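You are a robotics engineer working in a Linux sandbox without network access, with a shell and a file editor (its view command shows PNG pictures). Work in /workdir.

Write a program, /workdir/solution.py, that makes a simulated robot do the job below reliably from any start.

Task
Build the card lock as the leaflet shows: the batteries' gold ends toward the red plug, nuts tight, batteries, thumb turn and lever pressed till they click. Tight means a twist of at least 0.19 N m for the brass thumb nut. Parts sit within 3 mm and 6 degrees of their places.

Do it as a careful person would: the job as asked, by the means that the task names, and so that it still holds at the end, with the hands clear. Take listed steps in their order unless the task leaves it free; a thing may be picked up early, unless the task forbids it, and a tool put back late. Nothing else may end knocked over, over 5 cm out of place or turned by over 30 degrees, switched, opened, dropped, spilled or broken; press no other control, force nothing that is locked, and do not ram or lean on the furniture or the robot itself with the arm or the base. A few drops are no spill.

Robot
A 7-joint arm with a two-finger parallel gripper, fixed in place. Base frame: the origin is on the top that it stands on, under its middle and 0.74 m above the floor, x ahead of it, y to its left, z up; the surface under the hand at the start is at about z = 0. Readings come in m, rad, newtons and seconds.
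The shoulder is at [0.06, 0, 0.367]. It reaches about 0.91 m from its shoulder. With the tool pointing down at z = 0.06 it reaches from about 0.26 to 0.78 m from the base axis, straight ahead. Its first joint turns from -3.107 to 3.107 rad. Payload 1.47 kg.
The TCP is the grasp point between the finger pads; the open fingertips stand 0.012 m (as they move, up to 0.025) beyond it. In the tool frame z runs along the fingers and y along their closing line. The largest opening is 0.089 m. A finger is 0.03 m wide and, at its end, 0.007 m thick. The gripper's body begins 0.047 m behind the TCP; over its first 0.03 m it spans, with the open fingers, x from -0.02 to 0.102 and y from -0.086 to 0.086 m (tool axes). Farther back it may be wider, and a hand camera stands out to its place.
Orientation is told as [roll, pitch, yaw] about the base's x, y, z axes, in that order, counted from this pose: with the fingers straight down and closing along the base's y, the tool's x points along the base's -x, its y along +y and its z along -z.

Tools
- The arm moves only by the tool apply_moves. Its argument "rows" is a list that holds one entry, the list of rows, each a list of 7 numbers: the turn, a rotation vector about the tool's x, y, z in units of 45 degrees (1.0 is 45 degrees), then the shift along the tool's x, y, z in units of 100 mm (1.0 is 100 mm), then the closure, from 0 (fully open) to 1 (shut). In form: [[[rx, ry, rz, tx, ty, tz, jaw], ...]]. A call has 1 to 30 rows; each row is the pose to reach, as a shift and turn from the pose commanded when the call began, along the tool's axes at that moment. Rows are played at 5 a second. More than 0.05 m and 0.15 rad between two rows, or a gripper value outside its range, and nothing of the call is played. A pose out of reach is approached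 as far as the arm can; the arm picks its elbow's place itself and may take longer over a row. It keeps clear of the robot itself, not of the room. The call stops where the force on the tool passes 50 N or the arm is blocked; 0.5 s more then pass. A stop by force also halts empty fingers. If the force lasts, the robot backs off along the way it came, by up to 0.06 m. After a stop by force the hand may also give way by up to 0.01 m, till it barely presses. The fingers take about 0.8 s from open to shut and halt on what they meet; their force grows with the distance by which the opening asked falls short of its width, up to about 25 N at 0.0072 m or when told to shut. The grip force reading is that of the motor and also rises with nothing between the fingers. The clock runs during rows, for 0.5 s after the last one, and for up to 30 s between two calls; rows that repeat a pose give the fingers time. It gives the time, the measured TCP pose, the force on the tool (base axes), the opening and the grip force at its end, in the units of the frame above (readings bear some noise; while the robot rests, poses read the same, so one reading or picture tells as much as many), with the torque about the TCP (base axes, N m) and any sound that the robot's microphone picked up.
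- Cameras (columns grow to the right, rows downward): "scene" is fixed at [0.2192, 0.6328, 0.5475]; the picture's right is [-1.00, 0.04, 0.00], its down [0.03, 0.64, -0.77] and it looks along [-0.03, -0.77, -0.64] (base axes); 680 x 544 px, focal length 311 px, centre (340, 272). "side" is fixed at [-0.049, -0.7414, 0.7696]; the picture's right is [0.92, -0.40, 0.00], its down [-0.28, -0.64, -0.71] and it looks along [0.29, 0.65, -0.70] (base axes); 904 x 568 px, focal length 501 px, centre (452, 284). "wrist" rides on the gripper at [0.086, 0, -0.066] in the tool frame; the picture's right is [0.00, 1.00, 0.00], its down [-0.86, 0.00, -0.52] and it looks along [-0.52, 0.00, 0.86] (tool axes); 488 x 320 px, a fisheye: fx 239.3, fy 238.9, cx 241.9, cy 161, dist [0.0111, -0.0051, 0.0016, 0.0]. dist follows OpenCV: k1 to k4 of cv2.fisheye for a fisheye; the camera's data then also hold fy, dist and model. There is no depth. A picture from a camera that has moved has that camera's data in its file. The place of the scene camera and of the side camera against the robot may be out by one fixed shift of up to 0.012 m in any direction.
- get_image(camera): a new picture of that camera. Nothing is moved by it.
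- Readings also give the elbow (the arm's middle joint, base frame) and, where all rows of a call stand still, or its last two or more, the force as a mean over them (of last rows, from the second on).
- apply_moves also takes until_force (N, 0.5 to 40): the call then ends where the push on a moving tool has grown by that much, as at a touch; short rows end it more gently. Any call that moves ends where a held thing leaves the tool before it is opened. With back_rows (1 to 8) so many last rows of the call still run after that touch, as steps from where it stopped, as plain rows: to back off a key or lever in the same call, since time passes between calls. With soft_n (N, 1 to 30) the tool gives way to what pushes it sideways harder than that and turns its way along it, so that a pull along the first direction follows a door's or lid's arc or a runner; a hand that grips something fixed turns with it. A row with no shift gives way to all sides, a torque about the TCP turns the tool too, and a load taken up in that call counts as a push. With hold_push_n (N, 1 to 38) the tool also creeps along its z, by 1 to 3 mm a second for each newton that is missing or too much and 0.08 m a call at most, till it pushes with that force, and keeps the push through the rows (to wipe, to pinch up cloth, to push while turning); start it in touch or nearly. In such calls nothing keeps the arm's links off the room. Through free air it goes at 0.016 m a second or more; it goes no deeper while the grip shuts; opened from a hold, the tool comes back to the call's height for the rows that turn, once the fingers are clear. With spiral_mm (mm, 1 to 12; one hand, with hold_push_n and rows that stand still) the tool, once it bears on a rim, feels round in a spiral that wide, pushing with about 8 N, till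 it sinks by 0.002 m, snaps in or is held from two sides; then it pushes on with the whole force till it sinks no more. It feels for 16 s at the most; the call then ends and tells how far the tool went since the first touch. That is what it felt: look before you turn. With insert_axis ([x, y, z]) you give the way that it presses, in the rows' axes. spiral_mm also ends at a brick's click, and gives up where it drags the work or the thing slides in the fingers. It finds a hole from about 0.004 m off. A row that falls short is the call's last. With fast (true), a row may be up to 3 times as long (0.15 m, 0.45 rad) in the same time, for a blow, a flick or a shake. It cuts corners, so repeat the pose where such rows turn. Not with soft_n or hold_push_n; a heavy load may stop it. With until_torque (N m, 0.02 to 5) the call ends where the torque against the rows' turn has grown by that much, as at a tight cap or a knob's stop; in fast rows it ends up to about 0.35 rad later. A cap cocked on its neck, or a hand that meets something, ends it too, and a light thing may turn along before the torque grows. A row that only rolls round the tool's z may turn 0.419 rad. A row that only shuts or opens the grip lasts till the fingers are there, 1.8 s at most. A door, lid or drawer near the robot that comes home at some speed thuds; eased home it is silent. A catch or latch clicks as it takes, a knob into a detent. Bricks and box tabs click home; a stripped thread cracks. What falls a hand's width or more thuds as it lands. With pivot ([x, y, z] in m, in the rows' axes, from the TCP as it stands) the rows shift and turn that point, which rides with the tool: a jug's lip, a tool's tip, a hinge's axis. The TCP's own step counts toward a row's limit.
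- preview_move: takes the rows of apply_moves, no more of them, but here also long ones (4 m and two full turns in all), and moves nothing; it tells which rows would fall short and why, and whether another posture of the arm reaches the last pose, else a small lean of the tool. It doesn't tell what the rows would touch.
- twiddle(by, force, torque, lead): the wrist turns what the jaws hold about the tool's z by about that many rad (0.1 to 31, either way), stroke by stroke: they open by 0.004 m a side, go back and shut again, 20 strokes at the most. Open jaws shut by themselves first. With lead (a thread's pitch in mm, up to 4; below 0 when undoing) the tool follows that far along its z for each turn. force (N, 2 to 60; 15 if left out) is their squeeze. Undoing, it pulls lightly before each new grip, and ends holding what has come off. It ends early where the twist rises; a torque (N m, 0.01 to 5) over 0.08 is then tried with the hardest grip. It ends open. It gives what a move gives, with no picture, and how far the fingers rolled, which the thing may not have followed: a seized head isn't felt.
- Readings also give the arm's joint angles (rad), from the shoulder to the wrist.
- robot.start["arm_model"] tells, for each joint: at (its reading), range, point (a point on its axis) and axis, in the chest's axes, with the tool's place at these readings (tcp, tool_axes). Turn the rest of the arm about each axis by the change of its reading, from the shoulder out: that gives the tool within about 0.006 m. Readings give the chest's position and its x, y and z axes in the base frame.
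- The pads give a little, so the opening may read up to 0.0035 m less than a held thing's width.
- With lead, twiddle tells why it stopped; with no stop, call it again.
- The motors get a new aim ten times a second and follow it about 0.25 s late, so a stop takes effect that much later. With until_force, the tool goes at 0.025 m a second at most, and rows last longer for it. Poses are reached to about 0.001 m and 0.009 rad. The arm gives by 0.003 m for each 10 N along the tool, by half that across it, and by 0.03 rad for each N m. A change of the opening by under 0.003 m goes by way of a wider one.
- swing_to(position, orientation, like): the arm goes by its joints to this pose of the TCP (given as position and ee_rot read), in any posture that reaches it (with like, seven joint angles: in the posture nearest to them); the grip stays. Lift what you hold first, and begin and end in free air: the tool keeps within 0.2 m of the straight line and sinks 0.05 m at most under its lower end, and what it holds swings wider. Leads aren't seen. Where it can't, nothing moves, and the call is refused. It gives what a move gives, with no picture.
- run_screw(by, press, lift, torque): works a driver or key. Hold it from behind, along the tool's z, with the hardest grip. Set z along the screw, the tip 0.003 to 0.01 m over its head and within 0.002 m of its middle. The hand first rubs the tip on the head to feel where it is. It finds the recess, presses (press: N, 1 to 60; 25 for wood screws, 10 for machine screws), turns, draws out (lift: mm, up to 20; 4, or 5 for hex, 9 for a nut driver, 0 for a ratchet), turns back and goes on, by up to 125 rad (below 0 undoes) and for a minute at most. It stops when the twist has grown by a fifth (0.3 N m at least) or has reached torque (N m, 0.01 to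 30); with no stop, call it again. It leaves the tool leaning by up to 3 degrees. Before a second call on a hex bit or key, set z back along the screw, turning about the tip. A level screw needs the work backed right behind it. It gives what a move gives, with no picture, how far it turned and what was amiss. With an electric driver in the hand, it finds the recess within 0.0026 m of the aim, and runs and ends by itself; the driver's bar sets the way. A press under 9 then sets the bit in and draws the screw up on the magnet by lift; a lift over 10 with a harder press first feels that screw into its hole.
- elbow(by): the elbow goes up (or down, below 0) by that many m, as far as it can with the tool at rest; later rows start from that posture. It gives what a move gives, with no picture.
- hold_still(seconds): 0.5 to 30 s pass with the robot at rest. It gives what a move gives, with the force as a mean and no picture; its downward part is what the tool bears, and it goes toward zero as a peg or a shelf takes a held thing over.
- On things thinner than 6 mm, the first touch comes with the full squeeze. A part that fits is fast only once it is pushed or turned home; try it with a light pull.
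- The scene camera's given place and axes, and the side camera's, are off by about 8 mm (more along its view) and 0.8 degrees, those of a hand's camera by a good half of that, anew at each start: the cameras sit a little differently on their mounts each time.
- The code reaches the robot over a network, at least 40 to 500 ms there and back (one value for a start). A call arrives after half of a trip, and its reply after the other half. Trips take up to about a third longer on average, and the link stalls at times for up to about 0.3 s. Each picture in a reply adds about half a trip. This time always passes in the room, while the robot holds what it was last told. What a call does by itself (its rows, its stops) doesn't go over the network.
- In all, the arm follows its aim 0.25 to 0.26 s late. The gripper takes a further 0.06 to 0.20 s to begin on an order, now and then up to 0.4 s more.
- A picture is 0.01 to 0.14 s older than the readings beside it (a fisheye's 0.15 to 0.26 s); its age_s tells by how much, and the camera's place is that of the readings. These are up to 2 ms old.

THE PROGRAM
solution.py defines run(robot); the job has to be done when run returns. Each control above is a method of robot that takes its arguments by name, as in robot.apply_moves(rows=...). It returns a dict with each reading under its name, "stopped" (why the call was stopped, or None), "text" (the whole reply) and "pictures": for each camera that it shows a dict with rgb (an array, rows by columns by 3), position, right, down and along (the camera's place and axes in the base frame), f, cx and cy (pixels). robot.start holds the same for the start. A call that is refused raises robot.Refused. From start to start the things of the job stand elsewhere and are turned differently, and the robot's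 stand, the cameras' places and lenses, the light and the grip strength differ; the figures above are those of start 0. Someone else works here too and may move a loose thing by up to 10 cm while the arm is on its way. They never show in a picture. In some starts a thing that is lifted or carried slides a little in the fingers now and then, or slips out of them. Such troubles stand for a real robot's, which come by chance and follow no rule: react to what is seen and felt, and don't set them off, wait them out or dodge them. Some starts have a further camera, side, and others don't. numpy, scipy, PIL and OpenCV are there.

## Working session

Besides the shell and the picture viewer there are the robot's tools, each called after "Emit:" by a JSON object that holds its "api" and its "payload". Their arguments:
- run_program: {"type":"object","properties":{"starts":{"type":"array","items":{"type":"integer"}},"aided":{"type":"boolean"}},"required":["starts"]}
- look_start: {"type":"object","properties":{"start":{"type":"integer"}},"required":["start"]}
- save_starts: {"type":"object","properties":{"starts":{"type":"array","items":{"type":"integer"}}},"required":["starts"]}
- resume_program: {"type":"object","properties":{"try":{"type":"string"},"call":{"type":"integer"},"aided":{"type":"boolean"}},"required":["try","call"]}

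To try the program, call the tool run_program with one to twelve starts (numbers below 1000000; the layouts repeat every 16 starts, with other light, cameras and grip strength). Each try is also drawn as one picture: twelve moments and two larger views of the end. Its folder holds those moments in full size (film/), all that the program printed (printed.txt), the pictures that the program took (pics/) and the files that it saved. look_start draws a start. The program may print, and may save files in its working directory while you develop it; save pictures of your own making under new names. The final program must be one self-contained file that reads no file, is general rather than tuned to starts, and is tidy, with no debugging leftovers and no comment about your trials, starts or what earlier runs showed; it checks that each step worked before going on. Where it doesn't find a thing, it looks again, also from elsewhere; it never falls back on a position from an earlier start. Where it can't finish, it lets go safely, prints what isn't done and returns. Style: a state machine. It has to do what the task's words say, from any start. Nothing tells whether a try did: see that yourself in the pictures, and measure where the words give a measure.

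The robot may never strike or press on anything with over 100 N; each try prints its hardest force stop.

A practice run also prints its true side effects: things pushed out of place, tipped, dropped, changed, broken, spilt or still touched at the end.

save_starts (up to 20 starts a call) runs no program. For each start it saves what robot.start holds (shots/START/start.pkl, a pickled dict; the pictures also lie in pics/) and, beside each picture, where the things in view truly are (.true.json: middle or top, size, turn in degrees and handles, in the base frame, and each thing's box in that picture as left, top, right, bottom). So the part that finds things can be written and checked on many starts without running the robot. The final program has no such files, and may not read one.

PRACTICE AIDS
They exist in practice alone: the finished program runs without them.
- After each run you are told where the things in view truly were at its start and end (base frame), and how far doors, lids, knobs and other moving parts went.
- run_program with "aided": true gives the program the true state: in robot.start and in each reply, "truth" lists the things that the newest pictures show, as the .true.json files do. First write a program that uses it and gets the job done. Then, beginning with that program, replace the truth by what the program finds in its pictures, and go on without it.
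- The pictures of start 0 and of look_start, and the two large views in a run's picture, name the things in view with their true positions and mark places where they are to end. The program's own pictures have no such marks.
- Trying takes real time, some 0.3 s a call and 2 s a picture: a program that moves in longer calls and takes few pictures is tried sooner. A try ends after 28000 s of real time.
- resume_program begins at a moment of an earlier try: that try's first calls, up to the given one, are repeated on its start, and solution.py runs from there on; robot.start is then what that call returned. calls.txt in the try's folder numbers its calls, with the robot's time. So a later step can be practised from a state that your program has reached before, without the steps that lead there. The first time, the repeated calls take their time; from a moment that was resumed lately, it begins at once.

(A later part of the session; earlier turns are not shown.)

```bash
cd /workdir && cat dev/fit0.py && cat dev/vw.py && cat dev/lib0.py
```

```text
exec(open('/workdir/dev/p0_head.py').read())
from vw import *
from scipy.optimize import least_squares
MOUNT=np.eye(4); MOUNT[:3,:3]=np.array([[0,1,0],[-0.8559,0,-0.5171],[-0.5171,0,0.8559]]).T; MOUNT[:3,3]=[0.0863,0,-0.0659]
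MOUNT[:3,:3]=Rotation.from_matrix(MOUNT[:3,:3]).as_matrix()
def proj(P,X):
    x,y,z=X[...,0],X[...,1],X[...,2]
    r=np.hypot(x,y)+1e-12; th=np.arctan2(r,z); k=P['dist']; t2=th*th
    td=th*(1+t2*(k[0]+t2*(k[1]+t2*(k[2]+t2*k[3]))))
    return np.stack([P['f']*td*x/r+P['cx']-.5,P['fy']*td*y/r+P['cy']-.5],-1)
def camT(P,src='tool'):
    if src=='tool': return tool_pose({'position':P['tcp'],'ee_rot':P['ee_rot']})@MOUNT
    T=np.eye(4); T[:3,:3]=Rotation.from_matrix(np.array([P['right'],P['down'],P['along']]).T).as_matrix(); T[:3,3]=P['position']; return T
# prim: dict(kind box/cyl, c(x,y), h(hx,hy), z(z0,z1), solid, edges 't','s','b')
def samples(prims,eye,step=0.0015):
    I=[];U=[];Tg=[]
    for i,p in enumerate(prims):
        hx,hy=p['h']; z0,z1=p['z']
        for e in p['e']:
            if e in 'tb':
                w=1. if e=='t' else 0.
                if p['k']=='cyl':
                    n=max(10,int(2*PI*hx/step)); a=np.arange(n)*2*PI/n
                    u=np.c_[np.cos(a),np.sin(a),a*0+w]; t=np.c_[-np.sin(a),np.cos(a),a*0]
                else:
                    u=[];t=[]
                    for s in (-1,1):
                        n=min(25,max(1,int(2*hx/step)-1)); a=(np.arange(n)+1)/(n+1)*2-1; u+=[(x,s,w) for x in a]; t+=[(1,0,0)]*n
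                        n=min(25,max(1,int(2*hy/step)-1)); a=(np.arange(n)+1)/(n+1)*2-1; u+=[(s,x,w) for x in a]; t+=[(0,1,0)]*n
            else:
                n=max(2,int((z1-z0)/step/1.5)); a=(np.arange(n)+1)/(n+1)
                d=eye[:2]-p['c']
                if p['k']=='cyl':
                    b=np.arctan2(d[1],d[0]); g=np.arccos(min(1,hx/np.hypot(*d)))
                    cs=[(np.cos(b+s*g),np.sin(b+s*g)) for s in (-1,1)]
                else: cs=[(x,y) for x in(-1,1) for y in (-1,1) if (x*d[0]>hx)!=(y*d[1]>hy)]
                u=[(x,y,w) for x,y in cs for w in a]; t=[(0,0,1)]*len(u)
            if len(u): U.append(np.array(u,float));Tg.append(np.array(t,float));I+=[i]*len(u)
    return np.array(I),np.vstack(U),np.vstack(Tg)
def pts(prims,I,U):
    A=np.array([[*p['c'],p['z'][0],*p['h'],p['z'][1]-p['z'][0]] for p in prims])
    return A[I,:3]+U*A[I,3:]
def hidden(prims,X,eye,eps=0.0003):
    D=eye-X; hid=np.zeros(len(X),bool)
    for p in prims:
        if not p.get('solid',True): continue
        lo=np.array([p['c'][0]-p['h'][0],p['c'][1]-p['h'][1],p['z'][0]])+eps; hi=np.array([p['c'][0]+p['h'][0],p['c'][1]+p['h'][1],p['z'][1]])-eps
        with np.errstate(all='ignore'):
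            a=(lo-X)/D;b=(hi-X)/D
        t0=np.minimum(a,b).max(1).clip(0); t1=np.maximum(a,b).min(1).clip(None,1)
        h=t0<t1
        if p['k']=='cyl':
            o=X[:,:2]-p['c']; t=np.clip(-(o*D[:,:2]).sum(1)/(D[:,:2]**2).sum(1),t0,t1)
            h&=norm(o+t[:,None]*D[:,:2])<p['h'][0]-eps
        hid|=h
    return hid
def prep(P):
    if 'F' not in P:
        P['F']=cv2.GaussianBlur(np.sqrt(P['rgb'].astype(np.float32)),(0,0),0.6)
        v,u=np.mgrid[:320,:488]; ok=(np.hypot(u-242,v-161)<240)&(u>3)&(v>3)&(u<484)&(v<316)
        ok&=~((v>198)&(abs(u-242)>70)&(abs(u-242)<115+(v-200)*0.9))
        P['ok']=ok
def measure(P,uv,n,rng):
    prep(P); s=np.arange(-rng-1,rng+1.01,0.5); t=n[:,::-1]*[1,-1]
    prof=0
    for k in (-1,0,1):
        g=(uv[:,None]+s[None,:,None]*n[:,None]+k*t[:,None]).astype(np.float32)
        prof=prof+cv2.remap(P['F'],g[...,0],g[...,1],cv2.INTER_CUBIC)/3
    G=norm(prof[:,2:]-prof[:,:-2]); s=s[1:-1]
    pk=(G[:,1:-1]>=G[:,2:])&(G[:,1:-1]>G[:,:-2])
    S=G[:,1:-1]*pk*np.exp(-0.5*(s[1:-1]/(rng*0.7))**2)
    j=S.argmax(1)+1; i=np.arange(len(j)); a,b,c=G[i,j-1],G[i,j],G[i,j+1]
    d=s[j]+0.5*np.clip(0.5*(a-c)/np.minimum(a-2*b+c,-1e-6),-1,1)
    return d,np.clip(b/0.8,0,1)*(S.max(1)>0.15)
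def observe(prims,T,P,C,rng):
    prep(P); M=inverse(C)@T; eye=inverse(M)[:3,3]
    I,U,Tg=samples(prims,eye); X=pts(prims,I,U)
    uv=proj(P,carry(M,X)); t=proj(P,carry(M,X+Tg*0.001))-uv; L=norm(t); n=t[:,::-1]*[1,-1]/(L[:,None]+1e-9)
    ij=np.round(uv).astype(int)
    ok=~hidden(prims,X,eye)&P['ok'][ij[:,1].clip(0,319),ij[:,0].clip(0,487)]&(L>0.4)
    if ok.sum()<3: return None
    d,w=measure(P,uv[ok],n[ok],rng)
    return I[ok],U[ok],uv[ok]+d[:,None]*n[ok],n[ok],w,uv[ok]
def bundle(prims,T,views,free=(),cal=np.zeros(6),fitcal=True,fitT=(0,1,5),rngs=(8,5,3,2,2),src='tool',quiet=False):
    """free: list of (prim idx, key, comp(s))"""
    def unpack(x):
        import copy
        c=cal+x[:6]*0.001 if fitcal else cal; k=6
        d=np.zeros(6); d[list(fitT)]=x[k:k+len(fitT)]*0.001; k+=len(fitT)
        pr=[dict(p,c=list(p['c']),h=list(p['h']),z=list(p['z'])) for p in prims]
        for (i,key,comps),v in zip(free,x[k:]):
            for ii in np.atleast_1d(i):
                for cc in np.atleast_1d(comps): pr[ii][key][cc]+=v*0.001
        return c,T@pose(d[:3],d[3:]),pr
    Cs=[camT(P,src) for P in views]
    for rng in rngs:
        obs=[observe(prims,T,P,C@pose(cal[:3],cal[3:]),rng) for P,C in zip(views,Cs)]
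        def res(x,raw=False):
            c,T2,pr=unpack(x); out=[]
            for P,C,o in zip(views,Cs,obs):
                if o is None: out.append(np.zeros(0)); continue
                uv=proj(P,carry(inverse(C@pose(c[:3],c[3:]))@T2,pts(pr,o[0],o[1])))
                out.append(((uv-o[2])*o[3]).sum(1)*np.sqrt(o[4]))
            return out if raw else np.r_[np.concatenate(out),x*0.02]
        r=least_squares(res,np.zeros(6+len(fitT)+len(free)),loss='cauchy',f_scale=rng/6,max_nfev=8)
        rr=res(r.x,True)
        cal,T,prims=unpack(r.x)
    if not quiet: print('cal',(cal*1000).round(2),'T',(T[:3,3]*1000).round(2),np.degrees(turn_of(T)).round(2),'mad',np.median(abs(np.concatenate(rr))).round(3))
    return prims,T,cal,rr
def draw(prims,T,P,cal,z=3,src='tool',crop=None):
    o=observe(prims,T,P,camT(P,src)@pose(cal[:3],cal[3:]),2)
    im=gain(cv2.resize(P['rgb'],None,fx=z,fy=z,interpolation=cv2.INTER_CUBIC),230).copy()
    if o is None: return im if not crop else np.zeros((crop,crop,3),np.uint8)
    for u in o[5]: cv2.circle(im,tuple(np.round((u+.5)*z-.5).astype(int)),1,(255,0,0),-1)
    if crop:
        c=((o[5].min(0)+o[5].max(0))/2*z).astype(int); im=np.pad(im,((crop,crop),(crop,crop),(0,0)))[c[1]+crop//2:c[1]+crop//2+crop,c[0]+crop//2:c[0]+crop//2+crop]
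    return im
def B(x,y,sx,sy,z0,z1,e='t',solid=True): return dict(k='box',c=[x*MM,y*MM],h=[sx*MM/2,sy*MM/2],z=[z0*MM,z1*MM],e=e,solid=solid)
def Cy(x,y,d,z0,z1,e='t',solid=True): return dict(k='cyl',c=[x*MM,y*MM],h=[d*MM/2,d*MM/2],z=[z0*MM,z1*MM],e=e,solid=solid)
def show(prims):
    for i,p in enumerate(prims): print(i,p['k'],np.round(np.array(p['c'])*1e3,2),np.round(np.array(p['h'])*2e3,2),np.round(np.array(p['z'])*1e3,2))
import pickle,cv2,numpy as np
def load(run): return pickle.load(open(f'/workdir/runs/{run}/log.pkl','rb'))
def project(P,X):
    X=np.asarray(X,float)-P['position']
    x=X@P['right']; y=X@P['down']; z=X@P['along']
    if P.get('model')=='fisheye':
        r=np.hypot(x,y)+1e-12; th=np.arctan2(r,z); k=P['dist']; t2=th*th
        td=th*(1+t2*(k[0]+t2*(k[1]+t2*(k[2]+t2*k[3]))))
        return np.stack([P['f']*td*x/r+P['cx'],P['fy']*td*y/r+P['cy']],-1)
    return np.stack([P['f']*x/z+P['cx'],P['f']*y/z+P['cy']],-1)
def rect(P,o,u,v,w,h,res):
    a,b=np.meshgrid((np.arange(int(w/res))+.5)*res-w/2,(np.arange(int(h/res))+.5)*res-h/2)
    X=np.array(o)+a[...,None]*np.array(u)+b[...,None]*np.array(v)
    uv=project(P,X).astype(np.float32)
    return cv2.remap(P['rgb'],uv[...,0],uv[...,1],cv2.INTER_CUBIC)
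def grid(ims,n):
    ims=list(ims)
    while len(ims)%n: ims.append(np.zeros_like(ims[0]))
    return np.vstack([np.hstack(ims[i:i+n]) for i in range(0,len(ims),n)])
def save(name,im): cv2.imwrite('/workdir/v/'+name+'.png',np.ascontiguousarray(im[...,::-1]))
def gain(im,t=200):
    return np.clip(im.astype(float)*t/np.percentile(im,98),0,255).astype(np.uint8)
import pickle, time, os, sys
import numpy as np, cv2
from scipy.spatial.transform import Rotation as Rot
R0=np.diag([-1.,1.,-1.])
def rpy2R(r): return Rot.from_euler('xyz',r).as_matrix()@R0
def R2rpy(R): return Rot.from_matrix(R@R0.T).as_euler('xyz')
def down(yaw,pitch=0.): return Rot.from_euler('z',yaw).as_matrix()@Rot.from_euler('y',pitch).as_matrix()@R0
CAM=np.array([0.086,0,-0.066])
class Arm:
    def __init__(s,robot):
        s.r=robot; s.last=robot.start; s.p=np.array(s.last['position']); s.R=rpy2R(s.last['ee_rot']); s.jaw=0.; s.log=[]
    def rows(s,p,R,jaw,step=0.04,ast=0.13):
        d=s.R.T@(np.array(p)-s.p); w=Rot.from_matrix(s.R.T@R).as_rotvec()
        n=max(1,int(np.ceil(max(np.linalg.norm(d)/step,np.linalg.norm(w)/ast))))
        return [list(w*k/n/(np.pi/4))+list(d*k/n/0.1)+[jaw] for k in range(1,n+1)]
    def go(s,p=None,R=None,jaw=None,hold=1,step=0.04,ast=0.13,**kw):
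        p=s.p if p is None else np.array(p,float); R=s.R if R is None else R; jaw=s.jaw if jaw is None else jaw
        rows=s.rows(p,R,jaw,step,ast); rows+= [rows[-1]]*hold
        rows=[[float(x) for x in r] for r in rows]
        r=s.r.apply_moves(rows=[rows],**kw)
        s.last=r; s.jaw=jaw
        if r['stopped']: s.p=np.array(r['position']); s.R=rpy2R(r['ee_rot'])
        else: s.p=p; s.R=R
        return r
    def pic(s,tag,cam='wrist'):
        r=s.r.get_image(camera=cam)
        P=dict(r['pictures'][cam]); P['tcp']=s.last['position']; P['ee_rot']=s.last['ee_rot']; P['tag']=tag; P['truth']=r.get('truth'); P['joints']=s.last['joint angles']
        s.log.append(P); return P
    def save(s):
        pickle.dump(s.log,open('log.pkl','wb'))
def rodr(a,t):
    K=np.array([[0,-a[2],a[1]],[a[2],0,-a[0]],[-a[1],a[0],0]])
    return np.eye(3)+np.sin(t)*K+(1-np.cos(t))*K@K
class Kin:
    def __init__(s,start):
        m=start['arm_model']; c=np.array(start['chest position'])
        s.q0=np.array(m['at']); s.pt=np.array(m['point'])+c; s.ax=np.array(m['axis']); s.ax/=np.linalg.norm(s.ax,axis=1)[:,None]
        s.tcp=np.array(m['tcp'])+c; s.R=np.array(m['tool_axes']).T; s.lim=np.array(m['range'])
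    def fk(s,q):
        R=np.eye(3); t=np.zeros(3); P=[];A=[]
        for i in range(7):
            P.append(R@s.pt[i]+t); A.append(R@s.ax[i])
            Q=rodr(s.ax[i],q[i]-s.q0[i]); t=t+R@(s.pt[i]-Q@s.pt[i]); R=R@Q
        return R@s.tcp+t,R@s.R,np.array(P),np.array(A)
    def ik(s,p,R,q=None):
        az=np.arctan2(p[1],p[0]-0.06); yaw=R2rpy(R)[2]
        if q is None: q=np.array([az,0,0,2.2,0,1.,(az-yaw)%(2*np.pi)-np.pi])
        q=np.array(q,float)
        for it in range(100):
            t,Q,P,A=s.fk(q)
            e=np.r_[p-t,0.3*Rot.from_matrix(R@Q.T).as_rotvec()]
            J=np.vstack([np.cross(A,t-P).T,0.3*A.T])*np.array([1,1,.05,1,1,1,1])
            dq=J.T@np.linalg.solve(J@J.T+1e-4*np.eye(6),e)*np.array([1,1,.05,1,1,1,1])
            q=np.clip(q+dq*min(1,0.4/(abs(dq).max()+1e-9)),s.lim[:,0],s.lim[:,1])
            if np.linalg.norm(e)<1e-4: break
        return q,np.linalg.norm(e)
def swing(a,p,R,q=None):
    k=Kin(a.r.start); p=np.array(p,float)
    if q is None: q,e=k.ik(p,R)
    try: r=a.r.swing_to(position=p.tolist(),orientation=R2rpy(R).tolist(),like=[float(x) for x in q])
    except a.r.Refused as ex:
        print('refused',p,ex); return None
    a.last=r; a.p=p; a.R=R; r['q']=q
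    return r
def err(a,p,R):
    r=a.last
    return np.round((np.array(r['position'])-p)*1000,1),np.round(Rot.from_matrix(rpy2R(r['ee_rot'])@R.T).as_rotvec()*1000,0)
```

View /workdir/start0/pics/000_scene.png

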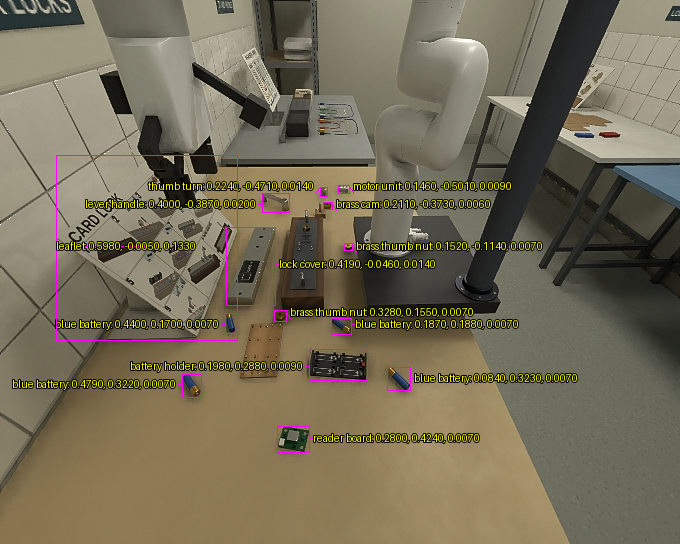

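View /workdir/start0/pics/000_side.png

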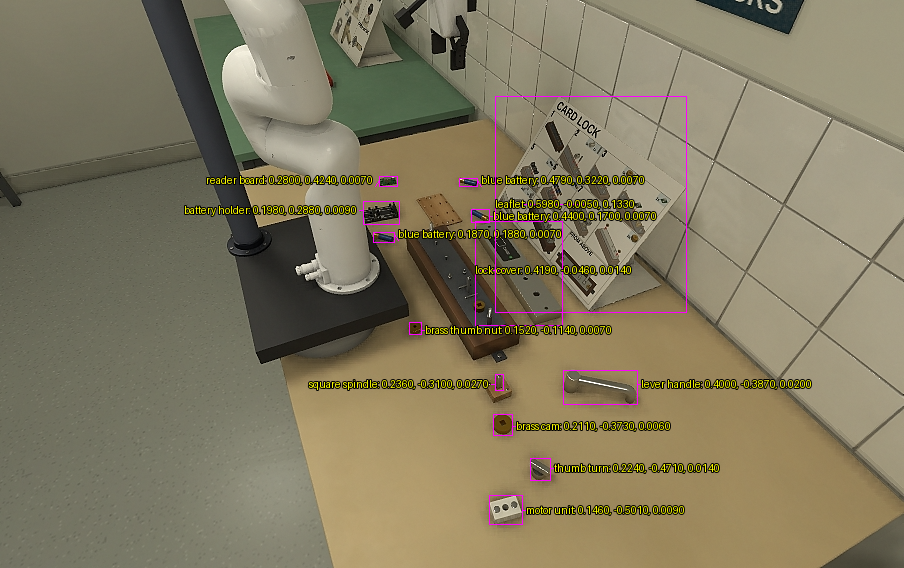

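```bash
cd /workdir && ls v shots/0 shots/0/pics && cat shots/0/pics/*wrist.true.json | head -c 2500; cat dev/t8.py; cat dev/e5.py
```

```text
shots/0:
pics
start.pkl

shots/0/pics:
000_scene.json
000_scene.png
000_scene.true.json
000_side.json
000_side.png
000_side.true.json
000_wrist.json
000_wrist.png
000_wrist.true.json

v:
a.png
b.png
l0.png
l1.png
l2.png
scenes.png
sides.png
wrists.png
{"time_s": 0.0, "things": [{"name": "square spindle", "centre": [0.236, -0.31, 0.027], "size": [0.008, 0.008, 0.046], "yaw": -90.0, "tilt": 0, "foot_top_z": [0.004, 0.05], "box": [-4, 36, 11, 50]}, {"name": "brass cam", "centre": [0.211, -0.373, 0.006], "size": [0.032, 0.032, 0.011], "yaw": 2.0, "tilt": 0, "foot_top_z": [0.0, 0.011], "box": [-10, 27, 6, 48]}, {"name": "motor unit", "centre": [0.146, -0.501, 0.009], "size": [0.026, 0.042, 0.018], "yaw": -99.0, "tilt": 0, "foot_top_z": [0.0, 0.018]}, {"name": "reader board", "centre": [0.28, 0.424, 0.007], "size": [0.034, 0.046, 0.014], "yaw": 78.0, "tilt": 0, "foot_top_z": [0.0, 0.014], "box": [321, 7, 351, 39]}, {"name": "battery holder", "centre": [0.198, 0.288, 0.009], "size": [0.112, 0.052, 0.017], "yaw": 173.0, "tilt": 0, "foot_top_z": [0.0, 0.017], "box": [244, -59, 291, 6]}, {"name": "lock cover", "centre": [0.419, -0.046, 0.014], "size": [0.312, 0.06, 0.027], "yaw": -93.0, "tilt": 0, "foot_top_z": [0.0, 0.027], "box": [38, 70, 172, 125]}, {"name": "blue battery", "centre": [0.479, 0.322, 0.007], "size": [0.05, 0.014, 0.014], "yaw": 132.0, "tilt": 0, "foot_top_z": [0.0, 0.014], "box": [265, 110, 289, 132]}, {"name": "blue battery", "centre": [0.44, 0.17, 0.007], "size": [0.05, 0.014, 0.014], "yaw": -67.0, "tilt": 0, "foot_top_z": [0.0, 0.014], "box": [187, 93, 212, 110]}, {"name": "blue battery", "centre": [0.084, 0.323, 0.007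], "size": [0.05, 0.014, 0.014], "yaw": -54.0, "tilt": 0, "foot_top_z": [0.0, 0.014], "box": [269, -91, 302, -70]}, {"name": "blue battery", "centre": [0.187, 0.188, 0.007], "size": [0.05, 0.014, 0.014], "yaw": 134.0, "tilt": 0, "foot_top_z": [0.0, 0.014], "box": [192, -44, 218, -20]}, {"name": "brass thumb nut", "centre": [0.328, 0.155, 0.007], "size": [0.025, 0.025, 0.014], "yaw": 45.0, "tilt": 0, "foot_top_z": [0.0, 0.014], "box": [179, 37, 195, 52]}, {"name": "brass thumb nut", "centre": [0.152, -0.114, 0.007], "size": [0.025, 0.025, 0.014], "yaw": -12.0, "tilt": 0, "foot_top_z": [0.0, 0.014], "box": [52, -27, 72, -7]}, {"name": "thumb turn", "centre": [0.224, -0.471, 0.014], "size": [0.022, 0.032, 0.028], "yaw": -150.0, "tilt": 0, "foot_top_z": [0.0, 0.028], "box": [-19, 46, -13, 56]}, {"name": "lever handle", "centre": [0.4, -0.387, 0.02], "size": [0.024, 0.125, 0.04], "yaw": -128.0, "tilt": 0, "foot_top_z": [0.0, 0.04], "box": [-5, 83, 15, 126]}, {"name": "leaflet", "centre": [0.598, -0.005, 0.133], "size": [0.42, 0.193, 0.265], "yaw": -90.0, "tilt": 0, "foot_top_z": [0.0from fit0 import *
import json
p,T0,cal=pickle.load(open('base16.pkl','rb'))
# stand extents from fixed cameras (rough) and pedestal from wrist
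def ray(P,u,v):
    d=np.array(P['along'])+(u-P['cx'])/P['f']*np.array(P['right'])+(v-P['cy'])/P['f']*np.array(P['down']); return d
def hit(P,u,v,z): d=ray(P,u,v); return (P['position']+d*(z-P['position'][2])/d[2]).round(3)
d=pickle.load(open('../shots/0/start.pkl','rb'))['pictures']
print([hit(d['side'],u,v,0.1) for u,v in [(257,353),(408,313),(247,244)]],[hit(d['scene'],u,v,0.1) for u,v in [(362,305),(502,303),(478,290)]])
print('wall',[hit(d['side'],u,v,0) for u,v in [(903,497),(700,306),(490,125)]],'near edge',[hit(d['side'],u,v,0) for u,v in [(332,566),(287,370),(243,160),(812,566)]])
src=open('t2.py').read(); exec(src[src.index('def ortho'):src.index('if __name')])
L=load('006_start16')
im=np.hstack([ticks(gain(ortho(L[i],cal,np.eye(4),[0.1,0,0],[0,-1,0],[-1,0,0],0.38,0.20,0.0008)[0]),0.0008,(0,100),20) for i in (16,17,18)])
save('a',im)
U=[]
for s in range(16):
    T={}
    for c in ['scene','side','wrist']:
        for t in json.load(open(f'../shots/{s}/pics/000_{c}.true.json'))['things']: T[(t['name'],tuple(t['centre']))]=t
    sp=[t for t in T.values() if t['name']=='square spindle'][0]
    Bs=flat(*sp['centre'][:2],0,np.radians(sp['yaw']))@flat(-0.26,0.04)
    U.append([(t['name'],inverse(Bs)@flat(*t['centre'][:2],t['foot_top_z'][0],np.radians(t['yaw']))) for t in T.values()]+[('base',Bs)])
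    print(s,Bs[:2,3].round(3),[(n[:5],(T[:2,3]*1e3).round().tolist(),round(np.degrees(yaw_of(T)))) for n,T in U[-1] if n in('leaflet','lock cover')])
pickle.dump(U,open('layouts.pkl','wb'))
for n in ['blue battery','reader board','battery holder','brass thumb nut','brass cam','motor unit','thumb turn','lever handle']:
    a=np.array([T[:2,3] for u in U for m,T in u if m==n]); print(n,a.min(0).round(3),a.max(0).round(3))
def run(robot):
    a=Arm(robot); k=Kin(robot.start); pi=np.pi
    T={}
    def upd(tr):
        for t in tr:
            if t['name'] not in('blue battery','brass thumb nut'): T[t['name']]=t
    upd(robot.start['truth'])
    def view(tag,c,yaw,pitch,d,off,zmin=0.05):
        R=down(yaw,pitch)
        look=R@np.array([-np.sin(off),0,np.cos(off)])
        p=np.array(c)-look*d-R@CAM
        if p[2]<zmin: p[2]=zmin
        swing(a,[p[0],p[1],max(p[2]+0.04,0.13)],R)
        r=a.go(p,R,hold=2)
        upd(a.pic(tag)['truth'])
        a.go([p[0],p[1],max(p[2]+0.04,0.13)],hold=0)
    swing(a,[0.35,-0.3,0.25],down(pi-0.7))
    T['battery']=dict(centre=[0.479,0.322,0.007]); T['nut']=dict(centre=[0.328,0.155,0.007])
    for n in ['lever handle','thumb turn','motor unit','brass cam','square spindle','lock cover','nut','battery','reader board','battery holder']:
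        if n=='lock cover': swing(a,[0.35,-0.2,0.25],down(pi-0.7))
        c=T[n]['centre']; az=np.arctan2(c[1],c[0]-0.06)
        big=n in('lever handle','battery holder'); zm=0.075 if n in('lever handle','square spindle','brass cam') else 0.05
        if n=='lock cover':
            for dy in (-0.09,0.0,0.09):
                for yaw in (pi/2,-pi/2): view(n,np.array(c)+[-0.01,dy,0.013],yaw,0,0.15,0.3,0.11)
            view(n,np.array(c)+[-0.01,0,0.013],pi,0,0.25,0.2,0.11)
            continue
        for yaw in (pi/2,pi,-pi/2):
            view(n,T[n]['centre'],az+yaw,0,0.17 if big else 0.125,0.25,zm if n!='nut' else 0.1)
            view(n,T[n]['centre'],az+yaw,-0.15,0.19 if big else 0.155,0.65,zm if n!='nut' else 0.1)
    a.save()
```

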